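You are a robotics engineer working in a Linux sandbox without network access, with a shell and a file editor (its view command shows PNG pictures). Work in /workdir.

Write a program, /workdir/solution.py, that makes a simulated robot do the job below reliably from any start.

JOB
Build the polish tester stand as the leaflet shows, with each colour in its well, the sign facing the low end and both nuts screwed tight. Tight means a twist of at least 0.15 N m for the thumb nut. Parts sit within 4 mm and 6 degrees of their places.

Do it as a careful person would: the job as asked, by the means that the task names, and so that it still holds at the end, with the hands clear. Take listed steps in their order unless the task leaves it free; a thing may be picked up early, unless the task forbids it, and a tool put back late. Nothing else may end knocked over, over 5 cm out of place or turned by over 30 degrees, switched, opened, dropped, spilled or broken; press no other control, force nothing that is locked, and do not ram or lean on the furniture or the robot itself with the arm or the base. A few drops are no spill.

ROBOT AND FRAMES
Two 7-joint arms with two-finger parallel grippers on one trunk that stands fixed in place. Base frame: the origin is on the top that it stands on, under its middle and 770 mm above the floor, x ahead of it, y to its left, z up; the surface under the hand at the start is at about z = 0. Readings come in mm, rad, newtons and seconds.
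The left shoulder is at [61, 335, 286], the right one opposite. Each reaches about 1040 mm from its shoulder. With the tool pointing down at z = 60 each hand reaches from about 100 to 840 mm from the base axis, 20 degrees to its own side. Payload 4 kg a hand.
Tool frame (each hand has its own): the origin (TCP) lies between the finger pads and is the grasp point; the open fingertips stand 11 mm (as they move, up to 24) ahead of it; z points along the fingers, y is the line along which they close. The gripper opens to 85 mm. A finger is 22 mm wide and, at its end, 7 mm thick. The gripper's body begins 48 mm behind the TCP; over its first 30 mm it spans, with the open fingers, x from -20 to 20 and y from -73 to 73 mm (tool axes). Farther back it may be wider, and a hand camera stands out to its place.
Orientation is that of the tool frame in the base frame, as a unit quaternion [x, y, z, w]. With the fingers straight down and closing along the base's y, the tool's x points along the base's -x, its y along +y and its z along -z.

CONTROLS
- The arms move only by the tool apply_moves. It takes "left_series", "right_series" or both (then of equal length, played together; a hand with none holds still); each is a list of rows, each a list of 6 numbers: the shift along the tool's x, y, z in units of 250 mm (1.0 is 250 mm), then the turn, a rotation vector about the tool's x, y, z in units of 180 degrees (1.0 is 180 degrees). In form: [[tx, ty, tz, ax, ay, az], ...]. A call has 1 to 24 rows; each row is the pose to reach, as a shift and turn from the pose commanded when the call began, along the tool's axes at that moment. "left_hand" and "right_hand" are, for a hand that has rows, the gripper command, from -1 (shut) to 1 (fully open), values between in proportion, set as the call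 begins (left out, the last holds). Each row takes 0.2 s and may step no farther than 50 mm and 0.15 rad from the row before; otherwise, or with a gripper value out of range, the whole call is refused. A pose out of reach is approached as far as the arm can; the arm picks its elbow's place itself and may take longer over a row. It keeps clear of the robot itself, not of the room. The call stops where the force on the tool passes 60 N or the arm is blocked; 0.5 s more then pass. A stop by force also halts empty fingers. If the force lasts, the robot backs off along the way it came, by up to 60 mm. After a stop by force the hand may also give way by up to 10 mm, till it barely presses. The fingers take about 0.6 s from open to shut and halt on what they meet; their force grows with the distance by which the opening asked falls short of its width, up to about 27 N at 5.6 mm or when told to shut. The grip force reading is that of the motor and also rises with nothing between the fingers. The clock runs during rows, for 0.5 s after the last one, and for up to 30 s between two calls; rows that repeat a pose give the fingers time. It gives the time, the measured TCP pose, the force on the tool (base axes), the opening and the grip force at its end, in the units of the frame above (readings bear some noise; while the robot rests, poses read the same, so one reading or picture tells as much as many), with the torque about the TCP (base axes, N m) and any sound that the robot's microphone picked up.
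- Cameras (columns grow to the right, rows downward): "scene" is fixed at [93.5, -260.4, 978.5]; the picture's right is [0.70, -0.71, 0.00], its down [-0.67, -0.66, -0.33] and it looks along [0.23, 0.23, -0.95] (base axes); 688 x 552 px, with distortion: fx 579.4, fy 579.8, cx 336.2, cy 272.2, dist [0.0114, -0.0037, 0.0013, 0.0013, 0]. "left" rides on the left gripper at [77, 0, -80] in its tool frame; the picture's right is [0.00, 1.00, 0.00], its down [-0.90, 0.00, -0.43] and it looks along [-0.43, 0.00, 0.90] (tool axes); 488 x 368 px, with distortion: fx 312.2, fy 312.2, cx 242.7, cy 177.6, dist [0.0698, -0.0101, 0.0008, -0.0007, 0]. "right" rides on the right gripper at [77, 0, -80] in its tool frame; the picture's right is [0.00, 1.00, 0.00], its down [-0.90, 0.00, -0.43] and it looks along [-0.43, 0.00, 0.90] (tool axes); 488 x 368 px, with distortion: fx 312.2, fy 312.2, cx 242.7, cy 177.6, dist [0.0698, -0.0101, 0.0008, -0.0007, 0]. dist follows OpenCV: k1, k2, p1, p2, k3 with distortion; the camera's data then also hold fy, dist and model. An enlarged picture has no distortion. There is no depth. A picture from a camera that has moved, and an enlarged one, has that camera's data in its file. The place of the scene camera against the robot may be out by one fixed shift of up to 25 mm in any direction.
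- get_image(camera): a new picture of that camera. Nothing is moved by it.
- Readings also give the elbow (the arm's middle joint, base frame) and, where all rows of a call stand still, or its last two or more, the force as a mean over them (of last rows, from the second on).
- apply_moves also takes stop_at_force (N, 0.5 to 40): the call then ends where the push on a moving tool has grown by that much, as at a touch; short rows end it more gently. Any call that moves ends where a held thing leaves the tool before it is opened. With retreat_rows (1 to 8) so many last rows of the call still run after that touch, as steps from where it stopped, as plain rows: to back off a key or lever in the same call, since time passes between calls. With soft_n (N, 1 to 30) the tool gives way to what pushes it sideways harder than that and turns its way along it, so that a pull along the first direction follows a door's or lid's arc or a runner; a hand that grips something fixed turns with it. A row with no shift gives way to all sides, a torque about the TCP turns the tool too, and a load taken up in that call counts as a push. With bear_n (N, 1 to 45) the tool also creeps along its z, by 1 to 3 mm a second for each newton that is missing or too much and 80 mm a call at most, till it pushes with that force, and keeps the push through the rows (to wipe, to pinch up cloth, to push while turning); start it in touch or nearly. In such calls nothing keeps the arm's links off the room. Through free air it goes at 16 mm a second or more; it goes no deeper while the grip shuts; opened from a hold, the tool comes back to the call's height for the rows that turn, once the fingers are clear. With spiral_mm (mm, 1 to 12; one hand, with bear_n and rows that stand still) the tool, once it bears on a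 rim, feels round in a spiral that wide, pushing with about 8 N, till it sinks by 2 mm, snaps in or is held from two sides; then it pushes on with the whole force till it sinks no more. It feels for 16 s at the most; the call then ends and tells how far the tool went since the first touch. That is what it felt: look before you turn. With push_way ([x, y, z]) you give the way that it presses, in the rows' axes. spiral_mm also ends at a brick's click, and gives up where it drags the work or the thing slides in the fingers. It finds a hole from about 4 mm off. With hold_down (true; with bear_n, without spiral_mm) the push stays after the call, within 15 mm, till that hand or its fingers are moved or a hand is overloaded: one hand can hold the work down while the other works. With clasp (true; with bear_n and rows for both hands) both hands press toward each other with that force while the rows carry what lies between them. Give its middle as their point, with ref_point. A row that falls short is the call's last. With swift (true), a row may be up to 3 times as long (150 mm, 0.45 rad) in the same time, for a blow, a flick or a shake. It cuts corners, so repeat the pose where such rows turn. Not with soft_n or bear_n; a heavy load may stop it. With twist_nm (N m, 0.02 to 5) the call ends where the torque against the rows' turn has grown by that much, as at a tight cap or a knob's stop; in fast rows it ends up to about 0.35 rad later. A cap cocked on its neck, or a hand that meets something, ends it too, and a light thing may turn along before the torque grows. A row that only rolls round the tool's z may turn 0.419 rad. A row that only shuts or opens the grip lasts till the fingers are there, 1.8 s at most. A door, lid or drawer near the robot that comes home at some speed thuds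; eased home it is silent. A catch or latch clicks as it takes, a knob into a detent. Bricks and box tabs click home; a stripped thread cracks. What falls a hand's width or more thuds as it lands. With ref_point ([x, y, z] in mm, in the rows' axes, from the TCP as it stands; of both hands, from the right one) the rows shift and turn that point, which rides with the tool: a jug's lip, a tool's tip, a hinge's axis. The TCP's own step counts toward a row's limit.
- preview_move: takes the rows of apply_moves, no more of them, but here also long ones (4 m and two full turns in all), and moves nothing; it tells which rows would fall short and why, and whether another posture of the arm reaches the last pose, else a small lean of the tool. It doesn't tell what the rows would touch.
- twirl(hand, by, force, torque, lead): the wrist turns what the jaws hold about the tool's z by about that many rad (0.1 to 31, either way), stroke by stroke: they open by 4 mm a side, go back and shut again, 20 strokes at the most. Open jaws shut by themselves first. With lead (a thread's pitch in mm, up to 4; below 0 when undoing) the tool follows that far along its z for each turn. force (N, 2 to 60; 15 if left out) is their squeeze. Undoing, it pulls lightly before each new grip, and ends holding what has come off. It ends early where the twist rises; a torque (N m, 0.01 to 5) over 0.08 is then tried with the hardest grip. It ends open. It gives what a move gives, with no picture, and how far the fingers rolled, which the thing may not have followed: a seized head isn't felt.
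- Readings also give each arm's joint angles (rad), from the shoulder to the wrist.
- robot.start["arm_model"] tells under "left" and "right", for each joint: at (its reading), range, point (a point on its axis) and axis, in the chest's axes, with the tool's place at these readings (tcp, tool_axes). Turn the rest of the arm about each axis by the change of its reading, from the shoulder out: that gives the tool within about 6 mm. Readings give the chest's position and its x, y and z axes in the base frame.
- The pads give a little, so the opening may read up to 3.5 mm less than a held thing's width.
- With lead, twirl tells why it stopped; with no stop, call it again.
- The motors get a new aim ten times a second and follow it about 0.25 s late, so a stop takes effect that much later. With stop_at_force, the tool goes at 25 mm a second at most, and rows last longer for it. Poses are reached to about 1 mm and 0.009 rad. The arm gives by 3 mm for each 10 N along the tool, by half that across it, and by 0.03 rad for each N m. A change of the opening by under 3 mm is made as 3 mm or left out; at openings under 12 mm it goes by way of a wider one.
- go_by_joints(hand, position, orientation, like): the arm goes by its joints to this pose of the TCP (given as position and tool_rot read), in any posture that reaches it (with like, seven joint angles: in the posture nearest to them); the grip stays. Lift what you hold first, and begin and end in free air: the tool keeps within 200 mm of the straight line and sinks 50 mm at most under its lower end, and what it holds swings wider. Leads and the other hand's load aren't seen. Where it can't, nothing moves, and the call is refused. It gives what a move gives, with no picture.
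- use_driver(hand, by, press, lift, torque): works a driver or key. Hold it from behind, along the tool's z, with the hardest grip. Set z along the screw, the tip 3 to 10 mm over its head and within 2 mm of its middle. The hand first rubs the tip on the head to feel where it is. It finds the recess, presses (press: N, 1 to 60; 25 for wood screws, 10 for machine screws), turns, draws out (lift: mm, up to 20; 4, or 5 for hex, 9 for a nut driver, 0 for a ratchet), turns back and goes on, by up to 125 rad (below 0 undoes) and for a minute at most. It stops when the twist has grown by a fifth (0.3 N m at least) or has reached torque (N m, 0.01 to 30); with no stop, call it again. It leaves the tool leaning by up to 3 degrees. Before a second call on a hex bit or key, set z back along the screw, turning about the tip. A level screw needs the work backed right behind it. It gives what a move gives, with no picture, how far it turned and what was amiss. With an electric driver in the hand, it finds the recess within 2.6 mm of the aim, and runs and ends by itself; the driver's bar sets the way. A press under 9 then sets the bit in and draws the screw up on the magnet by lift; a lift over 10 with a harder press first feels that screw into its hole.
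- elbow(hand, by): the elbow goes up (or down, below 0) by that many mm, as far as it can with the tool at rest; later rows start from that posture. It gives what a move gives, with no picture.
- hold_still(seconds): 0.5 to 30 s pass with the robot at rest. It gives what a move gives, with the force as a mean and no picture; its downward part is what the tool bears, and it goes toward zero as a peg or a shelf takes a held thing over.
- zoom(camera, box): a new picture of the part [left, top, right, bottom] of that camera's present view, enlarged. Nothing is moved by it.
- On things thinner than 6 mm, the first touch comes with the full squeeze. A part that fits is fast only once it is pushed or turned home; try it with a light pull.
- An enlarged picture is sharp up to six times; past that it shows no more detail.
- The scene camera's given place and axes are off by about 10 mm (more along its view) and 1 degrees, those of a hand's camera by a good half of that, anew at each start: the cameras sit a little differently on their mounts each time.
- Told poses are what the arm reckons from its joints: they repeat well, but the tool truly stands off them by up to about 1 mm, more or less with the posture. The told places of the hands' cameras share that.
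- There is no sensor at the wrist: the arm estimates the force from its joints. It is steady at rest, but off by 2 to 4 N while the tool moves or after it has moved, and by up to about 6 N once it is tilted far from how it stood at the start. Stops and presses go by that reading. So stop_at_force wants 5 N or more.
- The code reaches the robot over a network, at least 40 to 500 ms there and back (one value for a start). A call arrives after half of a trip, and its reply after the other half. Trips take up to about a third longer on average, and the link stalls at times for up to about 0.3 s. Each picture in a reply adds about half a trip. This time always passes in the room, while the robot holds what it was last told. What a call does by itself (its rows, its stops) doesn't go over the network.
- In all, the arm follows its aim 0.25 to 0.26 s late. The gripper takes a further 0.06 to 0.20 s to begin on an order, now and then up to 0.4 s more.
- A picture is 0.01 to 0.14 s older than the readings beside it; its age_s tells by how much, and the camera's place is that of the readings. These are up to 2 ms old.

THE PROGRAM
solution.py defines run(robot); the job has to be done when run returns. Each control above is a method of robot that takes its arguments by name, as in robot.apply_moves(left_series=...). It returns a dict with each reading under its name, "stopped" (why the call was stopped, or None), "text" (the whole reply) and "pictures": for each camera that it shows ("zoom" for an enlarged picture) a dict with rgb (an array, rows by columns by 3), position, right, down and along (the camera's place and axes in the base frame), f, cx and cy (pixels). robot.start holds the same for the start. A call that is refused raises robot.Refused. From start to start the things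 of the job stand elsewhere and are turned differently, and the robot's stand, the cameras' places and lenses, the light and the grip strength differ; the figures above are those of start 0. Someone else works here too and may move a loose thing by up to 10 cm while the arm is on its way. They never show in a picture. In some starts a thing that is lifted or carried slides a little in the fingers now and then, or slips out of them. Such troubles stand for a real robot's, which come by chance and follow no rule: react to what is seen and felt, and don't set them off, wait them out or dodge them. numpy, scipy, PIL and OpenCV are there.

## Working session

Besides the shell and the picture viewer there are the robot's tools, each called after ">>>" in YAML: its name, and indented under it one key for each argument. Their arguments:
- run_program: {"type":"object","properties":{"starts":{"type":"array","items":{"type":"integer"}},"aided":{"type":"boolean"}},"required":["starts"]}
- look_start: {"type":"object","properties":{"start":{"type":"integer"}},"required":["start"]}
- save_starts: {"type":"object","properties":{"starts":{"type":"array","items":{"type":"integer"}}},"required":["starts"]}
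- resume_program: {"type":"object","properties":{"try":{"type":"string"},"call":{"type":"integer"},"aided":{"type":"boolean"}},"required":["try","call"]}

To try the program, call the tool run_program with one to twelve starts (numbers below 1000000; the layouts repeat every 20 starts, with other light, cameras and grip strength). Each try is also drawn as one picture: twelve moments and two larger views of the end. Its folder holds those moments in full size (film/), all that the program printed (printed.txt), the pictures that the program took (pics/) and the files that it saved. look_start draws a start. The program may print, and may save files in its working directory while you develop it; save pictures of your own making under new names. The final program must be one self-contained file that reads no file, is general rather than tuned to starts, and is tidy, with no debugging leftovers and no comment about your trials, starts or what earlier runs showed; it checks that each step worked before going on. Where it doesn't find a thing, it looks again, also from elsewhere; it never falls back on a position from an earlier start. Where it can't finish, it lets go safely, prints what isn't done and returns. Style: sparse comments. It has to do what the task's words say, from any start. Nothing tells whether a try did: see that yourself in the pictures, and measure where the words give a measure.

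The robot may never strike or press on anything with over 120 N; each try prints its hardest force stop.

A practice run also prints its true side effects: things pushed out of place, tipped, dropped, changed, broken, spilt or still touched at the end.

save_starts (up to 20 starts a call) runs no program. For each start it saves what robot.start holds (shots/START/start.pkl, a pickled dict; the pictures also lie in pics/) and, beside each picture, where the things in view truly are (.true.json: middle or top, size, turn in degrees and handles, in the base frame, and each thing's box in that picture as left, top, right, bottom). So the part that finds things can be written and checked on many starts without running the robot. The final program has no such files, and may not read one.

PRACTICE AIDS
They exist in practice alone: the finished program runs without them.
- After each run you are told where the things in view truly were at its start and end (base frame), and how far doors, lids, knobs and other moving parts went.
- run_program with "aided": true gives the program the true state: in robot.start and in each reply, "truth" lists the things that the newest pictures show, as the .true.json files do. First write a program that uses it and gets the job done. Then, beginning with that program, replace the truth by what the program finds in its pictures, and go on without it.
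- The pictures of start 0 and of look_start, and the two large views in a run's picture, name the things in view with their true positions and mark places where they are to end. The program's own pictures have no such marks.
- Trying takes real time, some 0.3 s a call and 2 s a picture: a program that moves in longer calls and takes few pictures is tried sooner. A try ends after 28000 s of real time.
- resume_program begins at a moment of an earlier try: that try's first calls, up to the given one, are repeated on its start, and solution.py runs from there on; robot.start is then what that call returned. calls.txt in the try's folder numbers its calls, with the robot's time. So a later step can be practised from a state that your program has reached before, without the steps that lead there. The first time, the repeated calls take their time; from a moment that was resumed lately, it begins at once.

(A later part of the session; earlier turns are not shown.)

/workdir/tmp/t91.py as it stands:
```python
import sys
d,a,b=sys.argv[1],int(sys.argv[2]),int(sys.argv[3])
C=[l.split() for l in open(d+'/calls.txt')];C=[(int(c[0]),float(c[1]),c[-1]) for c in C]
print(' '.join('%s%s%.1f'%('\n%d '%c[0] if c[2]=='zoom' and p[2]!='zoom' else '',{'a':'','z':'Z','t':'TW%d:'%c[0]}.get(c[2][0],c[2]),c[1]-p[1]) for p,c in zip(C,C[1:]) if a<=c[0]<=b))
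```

>>> run_program:
  starts: [220,221,222,227,230,231,232,233,234,235,237,238]
  aided: false

```text
start 220: the program ran to its end; ended at 1254 s after 627 calls; force stops 0; side effects: none; picture: runs/033_start220/film.png
truly, at the start (base frame, mm): tester stand base middle [332.0, 13.0, 14.0], turned -18.0 degrees; stepped side middle [355.0, -280.0, 93.0], turned -90.0 degrees; well tray middle [172.0, 240.0, 16.0], turned 81.0 degrees; stepped side middle [355.0, -335.0, 93.0], turned -90.0 degrees; well tray middle [254.0, 316.0, 16.0], turned 90.0 degrees; notched brace middle [323.0, 262.0, 26.0], turned -93.0 degrees; header sign middle [410.0, 230.0, 36.0], turned 84.0 degrees; red polish tester middle [438.0, -193.0, 44.0], turned 4.0 degrees; orange polish tester middle [311.0, -237.0, 44.0], turned -126.0 degrees; yellow polish tester middle [286.0, -164.0, 44.0], turned 73.0 degrees; green polish tester middle [340.0, -173.0, 44.0], turned -16.0 degrees; blue polish tester middle [126.0, -155.0, 15.0], turned -92.0 degrees; purple polish tester middle [412.0, -137.0, 44.0], turned 107.0 degrees; thumb nut middle [210.0, -218.0, 18.0], turned 171.0 degrees; thumb nut middle [219.0, -399.0, 10.0], turned 108.0 degrees; polish board middle [315.0, -240.0, 10.0], turned -90.0 degrees
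truly, at the end (base frame, mm): tester stand base middle [332.0, 10.0, 14.0], turned -20.0 degrees; stepped side middle [263.0, 35.0, 99.0], turned -20.0 degrees; well tray middle [318.0, -31.0, 56.0], turned -19.0 degrees; stepped side middle [401.0, -15.0, 99.0], turned -19.0 degrees; well tray middle [335.0, 18.0, 90.0], turned -20.0 degrees; notched brace middle [341.0, 34.0, 64.0], turned -20.0 degrees; header sign middle [351.0, 62.0, 192.0], turned -19.0 degrees; red polish tester middle [277.0, -16.0, 88.0], turned -45.0 degrees; orange polish tester middle [318.0, -32.0, 88.0], turned -116.0 degrees; yellow polish tester middle [360.0, -47.0, 88.0], turned 8.0 degrees; green polish tester middle [292.0, 31.0, 122.0], turned 56.0 degrees; blue polish tester middle [336.0, 16.0, 122.0], turned 27.0 degrees; purple polish tester middle [376.0, 2.0, 122.0], turned 27.0 degrees; thumb nut middle [281.0, 86.0, 182.0], turned 90.0 degrees; thumb nut middle [420.0, 37.0, 182.0], turned -137.0 degrees; polish board middle [315.0, -240.0, 10.0], turned -90.0 degrees
nut: it lies otherwise than it seemed
nut: it doesn't look as expected

start 221: the program ran to its end; ended at 1196 s after 582 calls; force stops 0; side effects: none; picture: runs/033_start221/film.png
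truly, at the start (base frame, mm): tester stand base middle [381.0, -93.0, 14.0], turned 93.0 degrees; stepped side middle [405.0, -380.0, 93.0], turned -90.0 degrees; well tray middle [225.0, 150.0, 16.0], turned -86.0 degrees; stepped side middle [405.0, -435.0, 93.0], turned -90.0 degrees; well tray middle [299.0, 155.0, 16.0], turned -86.0 degrees; notched brace middle [368.0, 160.0, 26.0], turned -86.0 degrees; header sign middle [457.0, 212.0, 36.0], turned -96.0 degrees; red polish tester middle [399.0, -322.0, 44.0], turned -85.0 degrees; orange polish tester middle [461.0, -339.0, 44.0], turned 174.0 degrees; yellow polish tester middle [362.0, -237.0, 44.0], turned -4.0 degrees; green polish tester middle [494.0, -266.0, 44.0], turned -26.0 degrees; blue polish tester middle [275.0, -250.0, 44.0], turned -90.0 degrees; purple polish tester middle [273.0, -300.0, 44.0], turned -14.0 degrees; thumb nut middle [294.0, -373.0, 18.0], turned -113.0 degrees; thumb nut middle [247.0, -435.0, 18.0], turned 28.0 degrees; stand parts board middle [335.0, 157.0, 10.0], turned -86.0 degrees
truly, at the end (base frame, mm): tester stand base middle [381.0, -92.0, 14.0], turned 93.0 degrees; stepped side middle [385.0, -166.0, 99.0], turned 93.0 degrees; well tray middle [423.0, -91.0, 56.0], turned -86.0 degrees; stepped side middle [376.0, -19.0, 99.0], turned 93.0 degrees; well tray middle [372.0, -93.0, 90.0], turned -86.0 degrees; notched brace middle [355.0, -94.0, 64.0], turned -86.0 degrees; header sign middle [326.0, -96.0, 192.0], turned 94.0 degrees; red polish tester middle [425.0, -136.0, 88.0], turned -66.0 degrees; orange polish tester middle [422.0, -91.0, 88.0], turned -62.0 degrees; yellow polish tester middle [420.0, -45.0, 88.0], turned 150.0 degrees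; green polish tester middle [374.0, -137.0, 122.0], turned 129.0 degrees; blue polish tester middle [372.0, -94.0, 122.0], turned -101.0 degrees; purple polish tester middle [369.0, -50.0, 122.0], turned 110.0 degrees; thumb nut middle [321.0, -21.0, 182.0], turned 99.0 degrees; thumb nut middle [330.0, -169.0, 182.0], turned 172.0 degrees; stand parts board middle [335.0, 157.0, 10.0], turned -86.0 degrees

start 222: the program ran to its end; ended at 1655 s after 716 calls; force stops 0; side effects: none; picture: runs/033_start222/film.png
truly, at the start (base frame, mm): tester stand base middle [316.0, 45.0, 14.0], turned 156.0 degrees; stepped side middle [355.0, -280.0, 93.0], turned -90.0 degrees; well tray middle [189.0, 298.0, 16.0], turned -63.0 degrees; stepped side middle [355.0, -335.0, 93.0], turned -90.0 degrees; well tray middle [296.0, 320.0, 16.0], turned -75.0 degrees; notched brace middle [350.0, 308.0, 26.0], turned -84.0 degrees; header sign middle [420.0, 315.0, 36.0], turned -84.0 degrees; red polish tester middle [411.0, -187.0, 44.0], turned -122.0 degrees; orange polish tester middle [210.0, -227.0, 44.0], turned -99.0 degrees; yellow polish tester middle [300.0, -150.0, 44.0], turned -90.0 degrees; green polish tester middle [401.0, -245.0, 44.0], turned -84.0 degrees; blue polish tester middle [225.0, -150.0, 44.0], turned -90.0 degrees; purple polish tester middle [300.0, -210.0, 44.0], turned -90.0 degrees; thumb nut middle [225.0, -287.0, 18.0], turned -100.0 degrees; thumb nut middle [220.0, -335.0, 18.0], turned -90.0 degrees; leaflet middle [650.0, -64.0, 133.0], turned -87.0 degrees
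truly, at the end (base frame, mm): tester stand base middle [316.0, 46.0, 14.0], turned 156.0 degrees; stepped side middle [383.0, 15.0, 99.0], turned 156.0 degrees; well tray middle [334.0, 84.0, 56.0], turned 156.0 degrees; stepped side middle [249.0, 76.0, 99.0], turned 156.0 degrees; well tray middle [312.0, 37.0, 90.0], turned -25.0 degrees; notched brace middle [305.0, 21.0, 64.0], turned -24.0 degrees; header sign middle [293.0, -4.0, 192.0], turned 156.0 degrees; red polish tester middle [375.0, 65.0, 88.0], turned 47.0 degrees; orange polish tester middle [334.0, 85.0, 88.0], turned 102.0 degrees; yellow polish tester middle [294.0, 103.0, 88.0], turned 51.0 degrees; green polish tester middle [353.0, 18.0, 122.0], turned 113.0 degrees; blue polish tester middle [312.0, 38.0, 122.0], turned 49.0 degrees; purple polish tester middle [271.0, 56.0, 122.0], turned 94.0 degrees; thumb nut middle [226.0, 25.0, 182.0], turned -148.0 degrees; thumb nut middle [361.0, -35.0, 182.0], turned 16.0 degrees; stand parts board middle [316.0, 304.0, 10.0], turned -84.0 degrees
nut: it slipped out of the fingers
nut: it lies otherwise than it seemed

start 227: the program ran to its end; ended at 1103 s after 576 calls; force stops 0; side effects: none; picture: runs/033_start227/film.png
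truly, at the start (base frame, mm): tester stand base middle [326.0, 51.0, 14.0], turned 24.0 degrees; stepped side middle [363.0, -278.0, 93.0], turned -88.0 degrees; well tray middle [197.0, 318.0, 16.0], turned -91.0 degrees; stepped side middle [365.0, -333.0, 93.0], turned -88.0 degrees; well tray middle [271.0, 317.0, 16.0], turned -91.0 degrees; notched brace middle [341.0, 315.0, 26.0], turned -91.0 degrees; header sign middle [412.0, 313.0, 36.0], turned -91.0 degrees; red polish tester middle [327.0, -243.0, 44.0], turned -167.0 degrees; orange polish tester middle [251.0, -207.0, 44.0], turned 113.0 degrees; yellow polish tester middle [444.0, -194.0, 44.0], turned 144.0 degrees; green polish tester middle [290.0, -155.0, 44.0], turned 14.0 degrees; blue polish tester middle [228.0, -153.0, 44.0], turned -88.0 degrees; purple polish tester middle [432.0, -138.0, 44.0], turned 120.0 degrees; thumb nut middle [226.0, -268.0, 18.0], turned -99.0 degrees; thumb nut middle [230.0, -338.0, 18.0], turned -88.0 degrees; polish board middle [322.0, -239.0, 10.0], turned -88.0 degrees
truly, at the end (base frame, mm): tester stand base middle [327.0, 52.0, 14.0], turned 24.0 degrees; stepped side middle [259.0, 22.0, 99.0], turned 24.0 degrees; well tray middle [323.0, 59.0, 90.0], turned -157.0 degrees; stepped side middle [394.0, 81.0, 99.0], turned 24.0 degrees; well tray middle [344.0, 12.0, 56.0], turned -157.0 degrees; notched brace middle [316.0, 75.0, 64.0], turned 23.0 degrees; header sign middle [305.0, 102.0, 192.0], turned 24.0 degrees; red polish tester middle [303.0, -6.0, 88.0], turned -159.0 degrees; orange polish tester middle [345.0, 12.0, 88.0], turned 166.0 degrees; yellow polish tester middle [386.0, 30.0, 88.0], turned -177.0 degrees; green polish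 tester middle [283.0, 41.0, 122.0], turned 158.0 degrees; blue polish tester middle [323.0, 58.0, 122.0], turned -110.0 degrees; purple polish tester middle [364.0, 76.0, 122.0], turned 83.0 degrees; thumb nut middle [372.0, 131.0, 182.0], turned 91.0 degrees; thumb nut middle [237.0, 73.0, 182.0], turned -110.0 degrees; hair roller middle [300.0, -604.0, 133.0], turned 180.0 degrees
nut: it doesn't look as expected

start 230: the program ran to its end; ended at 1111 s after 593 calls; force stops 0; side effects: none; picture: runs/033_start230/film.png
truly, at the start (base frame, mm): tester stand base middle [269.0, 41.0, 14.0], turned 28.0 degrees; stepped side middle [365.0, -277.0, 93.0], turned -85.0 degrees; well tray middle [182.0, 286.0, 16.0], turned -91.0 degrees; stepped side middle [370.0, -332.0, 93.0], turned -85.0 degrees; well tray middle [271.0, 304.0, 16.0], turned -101.0 degrees; notched brace middle [326.0, 285.0, 26.0], turned -91.0 degrees; header sign middle [411.0, 337.0, 36.0], turned -107.0 degrees; red polish tester middle [374.0, -146.0, 44.0], turned -85.0 degrees; orange polish tester middle [230.0, -218.0, 44.0], turned -85.0 degrees; yellow polish tester middle [300.0, -152.0, 44.0], turned -85.0 degrees; green polish tester middle [424.0, -175.0, 44.0], turned -91.0 degrees; blue polish tester middle [356.0, -211.0, 44.0], turned 87.0 degrees; purple polish tester middle [432.0, -232.0, 44.0], turned 85.0 degrees; thumb nut middle [216.0, -178.0, 18.0], turned 5.0 degrees; thumb nut middle [213.0, -362.0, 18.0], turned 100.0 degrees; polish board middle [322.0, -241.0, 10.0], turned -85.0 degrees
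truly, at the end (base frame, mm): tester stand base middle [268.0, 42.0, 14.0], turned 28.0 degrees; stepped side middle [202.0, 7.0, 99.0], turned 27.0 degrees; well tray middle [263.0, 50.0, 90.0], turned -152.0 degrees; stepped side middle [334.0, 76.0, 99.0], turned 27.0 degrees; well tray middle [287.0, 4.0, 56.0], turned -152.0 degrees; notched brace middle [256.0, 65.0, 64.0], turned -152.0 degrees; header sign middle [242.0, 91.0, 192.0], turned 28.0 degrees; red polish tester middle [247.0, -17.0, 88.0], turned -87.0 degrees; orange polish tester middle [287.0, 4.0, 88.0], turned -103.0 degrees; yellow polish tester middle [327.0, 25.0, 88.0], turned -102.0 degrees; green polish tester middle [223.0, 29.0, 122.0], turned -34.0 degrees; blue polish tester middle [262.0, 50.0, 122.0], turned 105.0 degrees; purple polish tester middle [301.0, 71.0, 122.0], turned 69.0 degrees; thumb nut middle [308.0, 125.0, 182.0], turned -46.0 degrees; thumb nut middle [177.0, 56.0, 182.0], turned 54.0 degrees; stand parts board middle [291.0, 285.0, 10.0], turned -91.0 degrees
brace: it doesn't go in from this grip

start 231: the program ran to its end; ended at 1500 s after 718 calls; force stops 0; side effects: none; picture: runs/033_start231/film.png
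truly, at the start (base frame, mm): tester stand base middle [333.0, -105.0, 14.0], turned -77.0 degrees; stepped side middle [351.0, -427.0, 93.0], turned -86.0 degrees; well tray middle [197.0, 176.0, 16.0], turned -93.0 degrees; stepped side middle [355.0, -482.0, 93.0], turned -86.0 degrees; well tray middle [271.0, 172.0, 16.0], turned -93.0 degrees; notched brace middle [341.0, 169.0, 26.0], turned -93.0 degrees; header sign middle [412.0, 165.0, 36.0], turned -93.0 degrees; red polish tester middle [351.0, -288.0, 44.0], turned 109.0 degrees; orange polish tester middle [216.0, -367.0, 44.0], turned -86.0 degrees; yellow polish tester middle [286.0, -302.0, 44.0], turned -86.0 degrees; green polish tester middle [365.0, -356.0, 44.0], turned -86.0 degrees; blue polish tester middle [211.0, -307.0, 44.0], turned -86.0 degrees; purple polish tester middle [291.0, -361.0, 44.0], turned -86.0 degrees; thumb nut middle [225.0, -445.0, 18.0], turned -42.0 degrees; thumb nut middle [256.0, -509.0, 18.0], turned 161.0 degrees; leaflet middle [652.0, -176.0, 133.0], turned -87.0 degrees
truly, at the end (base frame, mm): tester stand base middle [334.0, -105.0, 14.0], turned -76.0 degrees; stepped side middle [316.0, -33.0, 99.0], turned -76.0 degrees; well tray middle [293.0, -114.0, 56.0], turned 104.0 degrees; stepped side middle [352.0, -177.0, 99.0], turned -76.0 degrees; well tray middle [343.0, -102.0, 90.0], turned 104.0 degrees; notched brace middle [360.0, -98.0, 64.0], turned -76.0 degrees; header sign middle [387.0, -93.0, 192.0], turned -76.0 degrees; red polish tester middle [283.0, -71.0, 88.0], turned -29.0 degrees; orange polish tester middle [293.0, -115.0, 88.0], turned -148.0 degrees; yellow polish tester middle [304.0, -159.0, 88.0], turned -160.0 degrees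; green polish tester middle [333.0, -58.0, 122.0], turned -44.0 degrees; blue polish tester middle [344.0, -101.0, 122.0], turned 138.0 degrees; purple polish tester middle [355.0, -146.0, 122.0], turned -116.0 degrees; thumb nut middle [405.0, -164.0, 182.0], turned -88.0 degrees; thumb nut middle [370.0, -20.0, 182.0], turned -167.0 degrees; stand parts board middle [307.0, 171.0, 10.0], turned -93.0 degrees
brace: it doesn't go in from this grip
nut: it isn't on its stud
nut: it lies otherwise than it seemed

start 232: the program ran to its end; ended at 1030 s after 549 calls; force stops 0; side effects: none; picture: runs/033_start232/film.png
truly, at the start (base frame, mm): tester stand base middle [368.0, 103.0, 14.0], turned -5.0 degrees; stepped side middle [405.0, -230.0, 93.0], turned -90.0 degrees; well tray middle [225.0, 341.0, 16.0], turned -122.0 degrees; stepped side middle [405.0, -285.0, 93.0], turned -90.0 degrees; well tray middle [325.0, 316.0, 16.0], turned -90.0 degrees; notched brace middle [395.0, 316.0, 26.0], turned -90.0 degrees; header sign middle [460.0, 369.0, 36.0], turned 67.0 degrees; red polish tester middle [449.0, -86.0, 44.0], turned -162.0 degrees; orange polish tester middle [275.0, -160.0, 44.0], turned -90.0 degrees; yellow polish tester middle [350.0, -100.0, 44.0], turned -90.0 degrees; green polish tester middle [449.0, -191.0, 44.0], turned -179.0 degrees; blue polish tester middle [400.0, -160.0, 44.0], turned -161.0 degrees; purple polish tester middle [350.0, -160.0, 44.0], turned -90.0 degrees; thumb nut middle [304.0, -225.0, 18.0], turned 124.0 degrees; thumb nut middle [270.0, -285.0, 18.0], turned -90.0 degrees; polish board middle [365.0, -190.0, 10.0], turned -90.0 degrees
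truly, at the end (base frame, mm): tester stand base middle [368.0, 102.0, 14.0], turned -5.0 degrees; stepped side middle [295.0, 109.0, 99.0], turned -5.0 degrees; well tray middle [365.0, 59.0, 56.0], turned 175.0 degrees; stepped side middle [441.0, 96.0, 99.0], turned -5.0 degrees; well tray middle [369.0, 111.0, 90.0], turned -5.0 degrees; notched brace middle [371.0, 128.0, 64.0], turned -5.0 degrees; header sign middle [373.0, 157.0, 192.0], turned -5.0 degrees; red polish tester middle [321.0, 64.0, 88.0], turned -87.0 degrees; orange polish tester middle [365.0, 59.0, 88.0], turned -139.0 degrees; yellow polish tester middle [409.0, 55.0, 88.0], turned -64.0 degrees; green polish tester middle [324.0, 113.0, 122.0], turned 161.0 degrees; blue polish tester middle [369.0, 110.0, 122.0], turned -170.0 degrees; purple polish tester middle [414.0, 107.0, 122.0], turned -107.0 degrees; thumb nut middle [300.0, 163.0, 182.0], turned -46.0 degrees; thumb nut middle [446.0, 151.0, 182.0], turned -144.0 degrees; stand parts board middle [362.0, 316.0, 10.0], turned -90.0 degrees

start 233: the program ran to its end; ended at 1487 s after 717 calls; force stops 0; side effects: none; picture: runs/033_start233/film.png
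truly, at the start (base frame, mm): tester stand base middle [313.0, 47.0, 14.0], turned 91.0 degrees; stepped side middle [405.0, -230.0, 93.0], turned -90.0 degrees; well tray middle [261.0, 311.0, 16.0], turned -86.0 degrees; stepped side middle [405.0, -285.0, 93.0], turned -90.0 degrees; well tray middle [335.0, 316.0, 16.0], turned -86.0 degrees; notched brace middle [405.0, 321.0, 26.0], turned -86.0 degrees; header sign middle [476.0, 326.0, 36.0], turned -86.0 degrees; red polish tester middle [425.0, -100.0, 44.0], turned -90.0 degrees; orange polish tester middle [325.0, -94.0, 44.0], turned -166.0 degrees; yellow polish tester middle [334.0, -191.0, 44.0], turned -158.0 degrees; green polish tester middle [476.0, -138.0, 44.0], turned 45.0 degrees; blue polish tester middle [275.0, -100.0, 44.0], turned -90.0 degrees; purple polish tester middle [401.0, -167.0, 44.0], turned 67.0 degrees; thumb nut middle [280.0, -232.0, 18.0], turned -31.0 degrees; thumb nut middle [287.0, -345.0, 10.0], turned 24.0 degrees; leaflet middle [684.0, 53.0, 133.0], turned -87.0 degrees
truly, at the end (base frame, mm): tester stand base middle [313.0, 48.0, 14.0], turned 91.0 degrees; stepped side middle [314.0, -26.0, 99.0], turned 91.0 degrees; well tray middle [356.0, 48.0, 56.0], turned -89.0 degrees; stepped side middle [311.0, 122.0, 99.0], turned 91.0 degrees; well tray middle [304.0, 47.0, 90.0], turned -88.0 degrees; notched brace middle [287.0, 47.0, 64.0], turned 91.0 degrees; header sign middle [258.0, 46.0, 192.0], turned 91.0 degrees; red polish tester middle [356.0, 2.0, 88.0], turned -29.0 degrees; orange polish tester middle [356.0, 47.0, 88.0], turned -154.0 degrees; yellow polish tester middle [355.0, 91.0, 88.0], turned -97.0 degrees; green polish tester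 middle [307.0, 1.0, 122.0], turned -133.0 degrees; blue polish tester middle [304.0, 46.0, 122.0], turned -149.0 degrees; purple polish tester middle [303.0, 91.0, 122.0], turned 112.0 degrees; thumb nut middle [259.0, -27.0, 182.0], turned -131.0 degrees; thumb nut middle [256.0, 121.0, 182.0], turned 131.0 degrees; polish board middle [365.0, -190.0, 10.0], turned -90.0 degrees
truly, parts that move: white drawer unit top drawer slides from 0 (shut) to 250 (open) mm: -0 at the start, -0 to -0 on the way, -0 at the end
nut: it lies otherwise than it seemed
nut: it slipped out of the fingers
nut: it lies otherwise than it seemed

start 234: the program ran to its end; ended at 1029 s after 583 calls; force stops 0; side effects: none; picture: runs/033_start234/film.png
truly, at the start (base frame, mm): tester stand base middle [307.0, -99.0, 14.0], turned 1.0 degrees; stepped side middle [363.0, -426.0, 93.0], turned -90.0 degrees; well tray middle [187.0, 134.0, 16.0], turned 90.0 degrees; stepped side middle [362.0, -481.0, 93.0], turned -90.0 degrees; well tray middle [285.0, 150.0, 16.0], turned -95.0 degrees; notched brace middle [355.0, 143.0, 26.0], turned -95.0 degrees; header sign middle [448.0, 188.0, 36.0], turned -62.0 degrees; red polish tester middle [438.0, -308.0, 44.0], turned 180.0 degrees; orange polish tester middle [233.0, -355.0, 44.0], turned -90.0 degrees; yellow polish tester middle [384.0, -289.0, 44.0], turned -55.0 degrees; green polish tester middle [384.0, -378.0, 44.0], turned -124.0 degrees; blue polish tester middle [233.0, -295.0, 44.0], turned -90.0 degrees; purple polish tester middle [296.0, -387.0, 44.0], turned -110.0 degrees; thumb nut middle [204.0, -421.0, 18.0], turned -143.0 degrees; thumb nut middle [201.0, -485.0, 18.0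], turned -117.0 degrees; hair roller middle [300.0, -754.0, 133.0], turned 180.0 degrees
truly, at the end (base frame, mm): tester stand base middle [307.0, -99.0, 14.0], turned 1.0 degrees; stepped side middle [234.0, -100.0, 99.0], turned 1.0 degrees; well tray middle [308.0, -90.0, 90.0], turned -179.0 degrees; stepped side middle [381.0, -98.0, 99.0], turned 1.0 degrees; well tray middle [308.0, -142.0, 56.0], turned 1.0 degrees; notched brace middle [307.0, -73.0, 64.0], turned -179.0 degrees; header sign middle [307.0, -44.0, 192.0], turned 1.0 degrees; red polish tester middle [264.0, -143.0, 88.0], turned 106.0 degrees; orange polish tester middle [309.0, -142.0, 88.0], turned -179.0 degrees; yellow polish tester middle [352.0, -140.0, 88.0], turned -52.0 degrees; green polish tester middle [264.0, -92.0, 122.0], turned -62.0 degrees; blue polish tester middle [307.0, -90.0, 122.0], turned 106.0 degrees; purple polish tester middle [353.0, -90.0, 122.0], turned 163.0 degrees; thumb nut middle [233.0, -45.0, 182.0], turned -10.0 degrees; thumb nut middle [380.0, -43.0, 182.0], turned -59.0 degrees; polish board middle [323.0, -386.0, 10.0], turned -90.0 degrees

start 235: the program ran to its end; ended at 1384 s after 613 calls; force stops 0; side effects: none; picture: runs/033_start235/film.png
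truly, at the start (base frame, mm): tester stand base middle [283.0, -133.0, 14.0], turned -93.0 degrees; stepped side middle [305.0, -430.0, 93.0], turned -90.0 degrees; well tray middle [154.0, 166.0, 16.0], turned -109.0 degrees; stepped side middle [305.0, -485.0, 93.0], turned -90.0 degrees; well tray middle [223.0, 141.0, 16.0], turned -109.0 degrees; notched brace middle [289.0, 118.0, 26.0], turned -109.0 degrees; header sign middle [347.0, 118.0, 36.0], turned 77.0 degrees; red polish tester middle [366.0, -286.0, 44.0], turned 166.0 degrees; orange polish tester middle [175.0, -360.0, 44.0], turned -90.0 degrees; yellow polish tester middle [242.0, -291.0, 44.0], turned -87.0 degrees; green polish tester middle [351.0, -352.0, 44.0], turned 58.0 degrees; blue polish tester middle [175.0, -300.0, 44.0], turned -90.0 degrees; purple polish tester middle [261.0, -383.0, 44.0], turned 134.0 degrees; thumb nut middle [143.0, -420.0, 18.0], turned 135.0 degrees; thumb nut middle [141.0, -484.0, 18.0], turned -157.0 degrees; stand parts board middle [257.0, 129.0, 10.0], turned -109.0 degrees
truly, at the end (base frame, mm): tester stand base middle [283.0, -133.0, 14.0], turned -93.0 degrees; stepped side middle [287.0, -59.0, 99.0], turned -93.0 degrees; well tray middle [292.0, -134.0, 90.0], turned 87.0 degrees; stepped side middle [278.0, -207.0, 99.0], turned -93.0 degrees; well tray middle [240.0, -130.0, 56.0], turned -93.0 degrees; notched brace middle [309.0, -134.0, 64.0], turned -94.0 degrees; header sign middle [337.0, -136.0, 192.0], turned -93.0 degrees; red polish tester middle [245.0, -85.0, 88.0], turned 100.0 degrees; orange polish tester middle [240.0, -130.0, 88.0], turned -94.0 degrees; yellow polish tester middle [237.0, -175.0, 88.0], turned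 -90.0 degrees; green polish tester middle [294.0, -90.0, 122.0], turned 23.0 degrees; blue polish tester middle [291.0, -135.0, 122.0], turned -171.0 degrees; purple polish tester middle [288.0, -180.0, 122.0], turned 85.0 degrees; thumb nut middle [333.0, -210.0, 182.0], turned 179.0 degrees; thumb nut middle [342.0, -62.0, 182.0], turned -133.0 degrees; stand parts board middle [257.0, 129.0, 10.0], turned -109.0 degrees

start 237: the program ran to its end; ended at 1140 s after 632 calls; force stops 0; side effects: none; picture: runs/033_start237/film.png
truly, at the start (base frame, mm): tester stand base middle [303.0, 31.0, 14.0], turned 162.0 degrees; stepped side middle [355.0, -280.0, 93.0], turned -90.0 degrees; well tray middle [183.0, 260.0, 16.0], turned -86.0 degrees; stepped side middle [355.0, -335.0, 93.0], turned -90.0 degrees; well tray middle [257.0, 265.0, 16.0], turned -86.0 degrees; notched brace middle [327.0, 271.0, 26.0], turned -86.0 degrees; header sign middle [420.0, 334.0, 36.0], turned -131.0 degrees; red polish tester middle [219.0, -222.0, 44.0], turned -72.0 degrees; orange polish tester middle [126.0, -200.0, 16.0], turned -93.0 degrees; yellow polish tester middle [319.0, -138.0, 44.0], turned -40.0 degrees; green polish tester middle [403.0, -220.0, 44.0], turned -180.0 degrees; blue polish tester middle [250.0, -157.0, 44.0], turned 44.0 degrees; purple polish tester middle [288.0, -238.0, 44.0], turned 128.0 degrees; thumb nut middle [220.0, -275.0, 18.0], turned -90.0 degrees; thumb nut middle [211.0, -396.0, 10.0], turned -120.0 degrees; leaflet middle [596.0, -27.0, 133.0], turned -89.0 degrees
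truly, at the end (base frame, mm): tester stand base middle [304.0, 32.0, 14.0], turned 162.0 degrees; stepped side middle [373.0, 9.0, 99.0], turned 162.0 degrees; well tray middle [317.0, 72.0, 56.0], turned -18.0 degrees; stepped side middle [234.0, 55.0, 99.0], turned 162.0 degrees; well tray middle [301.0, 23.0, 90.0], turned -18.0 degrees; notched brace middle [295.0, 7.0, 64.0], turned -18.0 degrees; header sign middle [286.0, -20.0, 192.0], turned 161.0 degrees; red polish tester middle [360.0, 59.0, 88.0], turned 150.0 degrees; orange polish tester middle [318.0, 72.0, 88.0], turned -168.0 degrees; yellow polish tester middle [275.0, 87.0, 88.0], turned 168.0 degrees; green polish tester middle [344.0, 8.0, 122.0], turned 41.0 degrees; blue polish tester middle [302.0, 23.0, 122.0], turned 131.0 degrees; purple polish tester middle [260.0, 38.0, 122.0], turned -146.0 degrees; thumb nut middle [356.0, -44.0, 182.0], turned -123.0 degrees; thumb nut middle [217.0, 2.0, 182.0], turned -63.0 degrees; polish board middle [315.0, -240.0, 10.0], turned -90.0 degrees
nut: it lies otherwise than it seemed

start 238: the program ran to its end; ended at 1309 s after 646 calls; force stops 0; side effects: none; picture: runs/033_start238/film.png
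truly, at the start (base frame, mm): tester stand base middle [382.0, -145.0, 14.0], turned -92.0 degrees; stepped side middle [405.0, -430.0, 93.0], turned -90.0 degrees; well tray middle [247.0, 132.0, 16.0], turned 86.0 degrees; stepped side middle [405.0, -485.0, 93.0], turned -90.0 degrees; well tray middle [332.0, 78.0, 16.0], turned -88.0 degrees; notched brace middle [402.0, 80.0, 26.0], turned -88.0 degrees; header sign middle [453.0, 82.0, 36.0], turned 95.0 degrees; red polish tester middle [358.0, -292.0, 44.0], turned 155.0 degrees; orange polish tester middle [246.0, -367.0, 44.0], turned 109.0 degrees; yellow polish tester middle [442.0, -360.0, 44.0], turned -71.0 degrees; green polish tester middle [543.0, -387.0, 15.0], turned -88.0 degrees; blue polish tester middle [310.0, -310.0, 44.0], turned 178.0 degrees; purple polish tester middle [380.0, -391.0, 44.0], turned -112.0 degrees; thumb nut middle [270.0, -425.0, 18.0], turned -90.0 degrees; thumb nut middle [270.0, -485.0, 18.0], turned -90.0 degrees; hair roller middle [350.0, -754.0, 133.0], turned 180.0 degrees
truly, at the end (base frame, mm): tester stand base middle [382.0, -145.0, 14.0], turned -92.0 degrees; stepped side middle [384.0, -71.0, 99.0], turned -91.0 degrees; well tray middle [392.0, -145.0, 90.0], turned -92.0 degrees; stepped side middle [380.0, -219.0, 99.0], turned -92.0 degrees; well tray middle [340.0, -143.0, 56.0], turned 88.0 degrees; notched brace middle [409.0, -146.0, 64.0], turned 89.0 degrees; header sign middle [437.0, -147.0, 192.0], turned -91.0 degrees; red polish tester middle [341.0, -98.0, 88.0], turned 105.0 degrees; orange polish tester middle [339.0, -143.0, 88.0], turned 32.0 degrees; yellow polish tester middle [338.0, -189.0, 88.0], turned -133.0 degrees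; green polish tester middle [392.0, -100.0, 122.0], turned 86.0 degrees; blue polish tester middle [392.0, -144.0, 122.0], turned -78.0 degrees; purple polish tester middle [390.0, -190.0, 122.0], turned 101.0 degrees; thumb nut middle [435.0, -220.0, 182.0], turned -49.0 degrees; thumb nut middle [439.0, -72.0, 182.0], turned -46.0 degrees; stand parts board middle [368.0, 79.0, 10.0], turned -88.0 degrees
```

```bash
cd /workdir
cat > tmp/chk033.py <<'E'
import numpy as np
D={220:[(332,10,-20),(263,35,99,-20),(401,-15,99,-19),(318,-31,56,-19),(335,18,90,-20),(341,34,64,-20),(351,62,192,-19),(277,-16,88),(318,-32,88),(360,-47,88),(292,31,122),(336,16,122),(376,2,122),(281,86,182),(420,37,182)],
221:[(381,-92,93),(385,-166,99,93),(376,-19,99,93),(423,-91,56,-86),(372,-93,90,-86),(355,-94,64,-86),(326,-96,192,94),(425,-136,88),(422,-91,88),(420,-45,88),(374,-137,122),(372,-94,122),(369,-50,122),(321,-21,182),(330,-169,182)],
222:[(316,46,156),(383,15,99,156),(249,76,99,156),(334,84,56,156),(312,37,90,-25),(305,21,64,-24),(293,-4,192,156),(375,65,88),(334,85,88),(294,103,88),(353,18,122),(312,38,122),(271,56,122),(226,25,182),(361,-35,182)],
227:[(327,52,24),(259,22,99,24),(394,81,99,24),(344,12,56,-157),(323,59,90,-157),(316,75,64,23),(305,102,192,24),(303,-6,88),(345,12,88),(386,30,88),(283,41,122),(323,58,122),(364,76,122),(372,131,182),(237,73,182)],
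230:[(268,42,28),(202,7,99,27),(334,76,99,27),(287,4,56,-152),(263,50,90,-152),(256,65,64,-152),(242,91,192,28),(247,-17,88),(287,4,88),(327,25,88),(223,29,122),(262,50,122),(301,71,122),(308,125,182),(177,56,182)],
231:[(334,-105,-76),(316,-33,99,-76),(352,-177,99,-76),(293,-114,56,104),(343,-102,90,104),(360,-98,64,-76),(387,-93,192,-76),(283,-71,88),(293,-115,88),(304,-159,88),(333,-58,122),(344,-101,122),(355,-146,122),(405,-164,182),(370,-20,182)],
232:[(368,102,-5),(295,109,99,-5),(441,96,99,-5),(365,59,56,175),(369,111,90,-5),(371,128,64,-5),(373,157,192,-5),(321,64,88),(365,59,88),(409,55,88),(324,113,122),(369,110,122),(414,107,122),(300,163,182),(446,151,182)],
233:[(313,48,91),(314,-26,99,91),(311,122,99,91),(356,48,56,-89),(304,47,90,-88),(287,47,64,91),(258,46,192,91),(356,2,88),(356,47,88),(355,91,88),(307,1,122),(304,46,122),(303,91,122),(259,-27,182),(256,121,182)],
234:[(307,-99,1),(234,-100,99,1),(381,-98,99,1),(308,-142,56,1),(308,-90,90,-179),(307,-73,64,-179),(307,-44,192,1),(264,-143,88),(309,-142,88),(352,-140,88),(264,-92,122),(307,-90,122),(353,-90,122),(233,-45,182),(380,-43,182)],
235:[(283,-133,-93),(287,-59,99,-93),(278,-207,99,-93),(240,-130,56,-93),(292,-134,90,87),(309,-134,64,-94),(337,-136,192,-93),(245,-85,88),(240,-130,88),(237,-175,88),(294,-90,122),(291,-135,122),(288,-180,122),(333,-210,182),(342,-62,182)],
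237:[(304,32,162),(373,9,99,162),(234,55,99,162),(317,72,56,-18),(301,23,90,-18),(295,7,64,-18),(286,-20,192,161),(360,59,88),(318,72,88),(275,87,88),(344,8,122),(302,23,122),(260,38,122),(356,-44,182),(217,2,182)],
238:[(382,-145,-92),(384,-71,99,-91),(380,-219,99,-92),(340,-143,56,88),(392,-145,90,-92),(409,-146,64,89),(437,-147,192,-91),(341,-98,88),(339,-143,88),(338,-189,88),(392,-100,122),(392,-144,122),(390,-190,122),(435,-220,182),(439,-72,182)]}
E
sed -n '/^N=/,$p' tmp/chk028.py >> tmp/chk033.py; python3 tmp/chk033.py; cat tmp/t90.py; python3 tmp/t90.py 'runs/033*'; ls runs/033_start222
```

```text
220 worst (3.0, 'G') yaw 1.0 True
221 worst (2.6, 'P') yaw 1.0 True
222 worst (2.0, 'R') yaw 1.0 True
227 worst (2.6, 'P') yaw 1.0 True
230 worst (2.5, 'P') yaw 1.0 True
231 worst (2.2, 'B') yaw 0.0 True
232 worst (1.9, 'G') yaw 0.0 True
233 worst (2.9, 'G') yaw 1.0 True
234 worst (2.5, 'G') yaw 0.0 True
235 worst (2.7, 'R') yaw 1.0 True
237 worst (1.7, 'P') yaw 1.0 True
238 worst (1.7, 'B') yaw 1.0 True
import glob,sys,re,os
for d in sorted(sum((glob.glob(g) for g in sys.argv[1:]),[])):
    C=[l.split() for l in open(d+'/calls.txt') if l.split()[0].isdigit()]
    C=[(int(c[0]),float(c[1]),c[-1]) for c in C]
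    tw=[k for k,c in enumerate(C) if c[2]=='twirl']
    if not tw:continue
    res={}
    if os.path.exists(d+'/log.txt'):
        for l in open(d+'/log.txt'):
            m=re.match(r'\[(\d+) \d+s\] twirl (.*)',l)
            if m:res[int(m[1])]='T' if 'torque asked' in m[2] else '-'
    out=[]
    for k in tw:
        nxt=[c[2][0] for c in C[k+1:k+3]]
        out.append('%d:%.1f%s%s'%(C[k][0],C[k][1]-C[k-1][1],res.get(C[k][0],''),'|' if nxt==['a','z'] else ''))
    print(d[5:],' '.join(out))
033_start220 447:11.9| 612:12.2|
033_start221 439:13.6| 555:16.0 568:14.9|
033_start222 410:6.1 435:6.3 443:6.7 474:7.6 479:12.5| 643:6.4 648:6.1 659:6.5 698:14.7 703:11.9|
033_start227 461:12.0| 562:12.1|
033_start230 394:6.4 408:6.1 424:6.1 429:6.1 460:6.1 468:6.1 473:11.8| 512:6.1 580:11.5|
033_start231 507:12.3| 694:7.4 704:13.7|
033_start232 431:12.0| 536:12.3|
033_start233 457:6.8 470:7.1 475:6.8 480:6.8 485:11.7| 681:6.8 703:12.3|
033_start234 437:13.2| 570:13.1|
033_start235 409:6.4 469:12.3| 530:6.4 590:7.3 595:12.2|
033_start237 462:13.4| 618:12.0|
033_start238 402:6.0 416:6.2 424:6.2 454:5.9 479:6.0 484:12.5| 536:6.3 556:6.2 594:6.2 602:6.3 610:6.0 615:7.4 620:7.4 632:12.3|
calls.txt
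film
film.png
pics
printed.txt
solution.py
```

View /workdir/runs/033_start222/film.png

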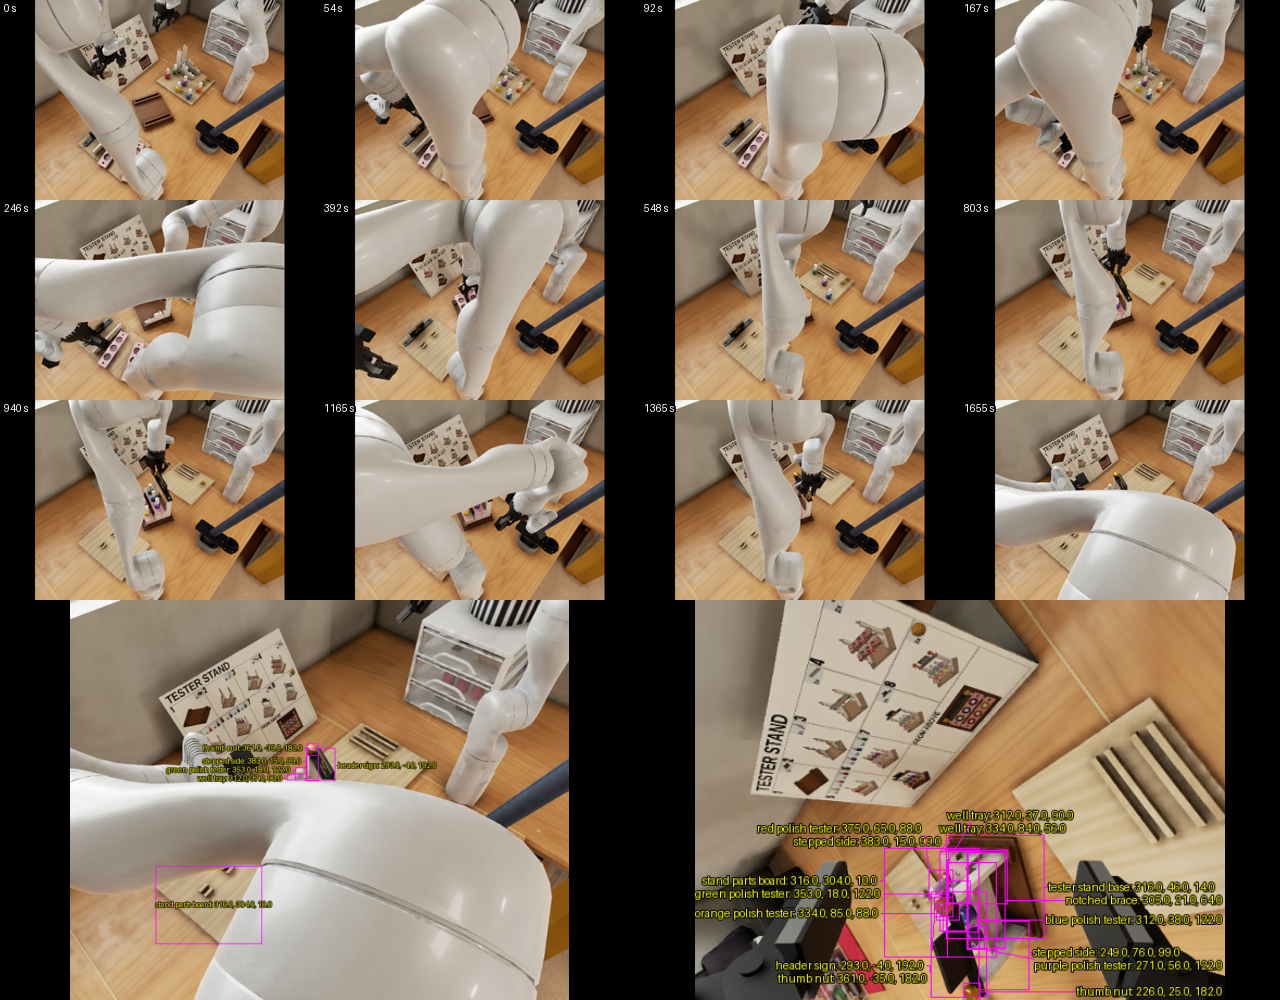

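```bash
cd /workdir; ls runs | tail -20; for d in runs/029* runs/030* runs/031* runs/032*; do echo "== $d"; wc -l $d/solution.py; cat $d/printed.txt | head -40; done; python3 tmp/t91.py runs/033_start221 535 582
```

```text
028_start210
028_start213
028_start216
028_start217
028_start219
029_start200
030_start200
031_start200
033_start220
033_start221
033_start222
033_start227
033_start230
033_start231
033_start232
033_start233
033_start234
033_start235
033_start237
033_start238
== runs/029_start200
16 runs/029_start200/solution.py
t: 1186.3
left_position: [276.7, 87.4, 203.8]
left_tool_rot: [0.998, -0.065, 0.004, 0.002]
left_ft_force: [2.9, -0.9, -0.3]
left_mean force: [2.8, -0.73, -0.13]
left_torque: [0.15, 0.52, 0.07]
left_finger_gap: 39.6
left_grasp_force: 0.0
left_joint angles: [0.969, 0.166, 0.147, 2.046, -0.026, 0.925, -0.677]
left_elbow: [103.9, 274.9, 701.1]
right_position: [339.4, -346.0, 325.3]
right_tool_rot: [-0.703, 0.703, 0.08, 0.08]
right_ft_force: [1.5, -0.3, 1.1]
right_mean force: [1.53, -0.34, 1.19]
right_torque: [0.06, 0.08, 0.21]
right_finger_gap: 84.8
right_grasp_force: 0.1
right_joint angles: [-0.318, -0.028, -0.016, 1.855, -0.22, 1.388, -1.22]
right_elbow: [47.0, -331.0, 706.0]
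chest position: [-0.1, 0.1, 286.0]
chest axes: [[1.0, 0.0, 0.0], [0.0, 1.0, 0.0], [0.0, 0.0, 1.0]]
fingers rolled: 0.803
strokes: 2
rest  Tz 0.07 gap 39.6 grip 0.1 [2.9, -0.9, -0.3] -0.677
[{'centre': [279.0, 88.0, 182.0], 'yaw': -35.0}, {'centre': [219.0, -399.0, 10.0], 'yaw': 108.0}]
grip  Tz 0.08 gap 26.0 grip 23.8 [2.7, 2.0, 1.0] -0.677
rest  Tz 0.07 gap 26.0 grip 23.6 [2.3, 1.1, 0.5] -0.675
-0.5  Tz 0.06 gap 26.0 grip 23.9 [2.3, 1.1, 0.4] -0.675
-0.5  Tz -0.06 gap 26.0 grip 24.1 [2.3, 0.8, 0.0] -0.682
-0.5  Tz -0.01 gap 26.0 grip 23.9 [2.4, 0.5, 0.7] -0.691
-0.5  Tz -0.09 gap 26.0 grip 24.0 [2.5, 0.5, 0.8] -0.7
-0.5  Tz -0.07 gap 26.0 grip 23.9 [2.3, 0.4, 1.0] -0.709
-0.5  Tz -0.05 gap 26.0 grip 23.0 [2.3, 0.1, 1.0] -0.717
-0.5  Tz -0.08 gap 26.0 grip 23.6 [2.3, -0.1, 0.8] -0.728
-0.5  Tz -0.03 gap 26.0 grip 23.9 [2.2, 0.1, 1.0] -0.733
-0.5  Tz -0.07 gap 26.0 grip 23.8 [2.4, -0.1, 0.8] -0.742
-0.5  Tz -0.05 gap 26.0 grip 24.0 [2.2, 0.2, 1.2] -0.75
[{'centre': [279.0, 88.0, 182.0], 'yaw': -33.0}, {'centre': [219.0, -399.0, 10.0], 'yaw': 108.0}]
-3  Tz -0.04 gap 26.0 grip 23.9 [3.0, 0.0, 1.4] -0.806
-3  Tz -0.06 gap 25.6 grip 23.7 [3.4, -0.9, 0.9] -0.857
== runs/030_start200
24 runs/030_start200/solution.py
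left [276.7, 87.4, 203.8] [0.998, -0.065, 0.004, 0.002] [0.969, 0.166, 0.147, 2.046, -0.026, 0.925, -0.677]
 twirl 0.10 13.7s the twist at the wrist rose to the torque asked for Tz 0.11 gap 38.8 grip 0.1 [1.0, -0.2, 1.3] [277.0, 87.7, 203.9] -1.103 0.0 2 [('sign', -17.0), (' nut', -35.0)]
 twirl 0.13 13.6s the twist at the wrist rose to the torque asked for Tz 0.08 gap 38.4 grip 0.0 [2.9, -1.3, 0.8] [277.1, 87.6, 203.9] -1.178 0.017 2 [('sign', -17.0), (' nut', -35.0)]
 twirl 0.15 13.6s the twist at the wrist rose to the torque asked for Tz 0.06 gap 38.4 grip 0.1 [2.3, -0.2, 1.0] [277.0, 87.6, 203.7] -1.185 0.035 2 [('sign', -17.0), (' nut', -35.0)]
 twirl 0.17 13.5s the twist at the wrist rose to the torque asked for Tz -0.05 gap 38.8 grip 0.0 [3.1, -1.3, 1.2] [277.1, 87.7, 203.7] -1.138 0.035 2 [('sign', -17.0), (' nut', -35.0)]
f60 twirl 0.20 17.5s the twist at the wrist rose to the torque asked for Tz -0.03 gap 38.0 grip 0.0 [1.9, -1.6, 1.3] [278.0, 88.4, 203.5] -0.449 0.593 2 [('sign', -17.0), (' nut', -35.0)]
deeper3 twirl 0.20 15.4s the twist at the wrist rose to the torque asked for Tz 0.07 gap 38.8 grip 0.2 [0.8, -1.1, -0.1] [277.8, 88.1, 199.9] -0.965 0.017 2 [('sign', -17.0), (' nut', -35.0)]
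deeper5 twirl 0.20 14.9s the twist at the wrist rose to the torque asked for Tz 0.09 gap 38.0 grip 0.0 [3.8, -0.7, 1.3] [278.3, 88.0, 198.3] -1.126 0.017 2 [('sign', -17.0), (' nut', -36.0)]
higher3 twirl 0.20 14.8s the twist at the wrist rose to the torque asked for Tz 0.03 gap 38.4 grip 0.0 [2.5, -0.2, 0.0] [278.7, 88.5, 206.3] -1.204 0.035 2 [('sign', -17.0), (' nut', -36.0)]
fast 6.6s  Tz 0.17 gap 25.6 grip 23.6 [-0.1, -1.7, 1.8] [278.9, 88.2, 203.6] 0.333   [('sign', -17.0), (' nut', -36.0)]
fast 6.5s  Tz 0.22 gap 26.0 grip 23.4 [1.2, -0.6, -1.0] [278.8, 88.3, 203.5] 0.634   [('sign', -17.0), (' nut', -36.0)]
== runs/031_start200
28 runs/031_start200/solution.py
undo 4.5s  Tz 0.0 gap 26.0 [276.7, 87.6, 203.5] -1.162   nut -35.0
undo 5.4s  Tz 0.04 gap 25.6 [276.6, 87.2, 204.0] -1.244   nut -34.0
undo 5.8s  Tz 0.06 gap 26.0 [277.0, 87.2, 203.5] -1.239   nut -33.0
undo 5.3s  Tz 0.11 gap 25.6 [277.1, 87.5, 203.7] -1.258   nut 10.0
undo 5.5s  Tz -0.08 gap 26.0 [277.0, 87.4, 203.7] -1.26   nut 70.0
 twirl 0.03 13.3s  Tz 0.19 gap 38.8 [277.4, 88.8, 203.7] -0.328 0.803 1 nut 25.0
 twirl 0.03 14.9s T Tz 0.01 gap 38.8 [277.9, 88.6, 203.6] -0.705 0.192 2 nut 5.0
 twirl 0.05 13.7s T Tz 0.04 gap 38.4 [278.2, 88.6, 204.0] -0.965 0.035 2 nut -3.0
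 twirl 0.07 13.8s T Tz 0.17 gap 38.8 [278.2, 88.6, 204.1] -1.091 0.035 2 nut -9.0
 twirl 0.10 13.6s T Tz 0.08 gap 38.8 [278.3, 88.7, 204.1] -1.159 0.035 2 nut -13.0
 twirl 0.12 13.7s T Tz 0.0 gap 38.8 [278.2, 88.5, 203.9] -1.155 0.035 2 nut -13.0
 twirl 0.15 13.8s T Tz 0.02 gap 38.8 [278.5, 88.7, 203.8] -1.169 0.035 2 nut -17.0
 twirl 0.17 16.1s T Tz 0.18 gap 39.2 [278.9, 88.7, 203.5] -0.625 0.471 2 nut -18.0
 twirl 0.20 17.1s  Tz 0.15 gap 38.8 [278.0, 88.5, 203.7] -0.771 0.803 2 nut -22.0
 twirl 0.20 17.1s  Tz 0.19 gap 38.4 [278.7, 88.5, 203.8] -0.838 0.803 2 nut -23.0
 twirl 0.20 17.0s  Tz 0.08 gap 39.6 [278.5, 88.0, 203.7] -0.874 0.803 2 nut -24.0
fast 5.5s  Tz 0.15 gap 26.0 [278.7, 88.5, 204.7] 0.328   nut -31.0
fast 6.3s  Tz 0.24 gap 25.2 [279.0, 88.4, 204.6] 0.52   nut -31.0
fast 6.6s  Tz 0.28 gap 26.0 [278.9, 88.7, 204.6] 0.522   nut -32.0
fast 6.4s  Tz 0.12 gap 25.6 [279.2, 88.3, 205.6] 0.548   nut -33.0
== runs/032*
1.7 1.5 1.2 2.1 3.1 1.2 2.1 3.5 1.2 2.1 3.2 1.1 3.4 3.9 1.2 2.2 3.3 1.2 2.9 2.9 TW555:16.0 2.4 1.3 2.7 3.2 2.1 
561 Z0.3 Z0.8 1.7 1.6 1.3 3.1 2.4 TW568:14.9 1.4 
570 Z0.2 Z0.8 3.1 
573 Z0.2 2.2 
575 Z0.2 4.0 2.6 
578 Z0.2 3.7 
580 Z0.2 8.1 1.1wc: 'runs/032*/solution.py': No such file or directory
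cat: 'runs/032*/printed.txt': No such file or directory
```

```bash
cd /workdir; d=$(ls -d runs/032* | head -1); [ $(wc -l < $d/solution.py) -lt 200 ] && cat $d/solution.py; sed -n 545,590p runs/033_start221/calls.txt
```

```text
545 1091.5 s apply_moves
546 1092.6 s apply_moves
547 1096.0 s apply_moves
548 1099.9 s apply_moves
549 1101.1 s apply_moves
550 1103.3 s apply_moves
551 1106.6 s apply_moves
552 1107.8 s apply_moves
553 1110.7 s apply_moves
554 1113.6 s apply_moves
555 1129.6 s twirl
556 1132.0 s apply_moves
557 1133.3 s apply_moves
558 1136.0 s apply_moves
559 1139.2 s apply_moves
560 1141.3 s apply_moves
561 1141.6 s zoom
562 1142.4 s zoom
563 1144.1 s apply_moves
564 1145.7 s apply_moves
565 1147.0 s apply_moves
566 1150.1 s apply_moves
567 1152.5 s apply_moves
568 1167.4 s twirl
569 1168.8 s apply_moves
570 1169.0 s zoom
571 1169.8 s zoom
572 1172.9 s apply_moves
573 1173.1 s zoom
574 1175.3 s apply_moves
575 1175.5 s zoom
576 1179.5 s apply_moves
577 1182.1 s apply_moves
578 1182.3 s zoom
579 1186.0 s apply_moves
580 1186.2 s zoom
581 1194.3 s apply_moves
582 1195.4 s apply_movesls: cannot access 'runs/032*': No such file or directory
bash: /solution.py: No such file or directory
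bash: [: -lt: unary operator expected
```

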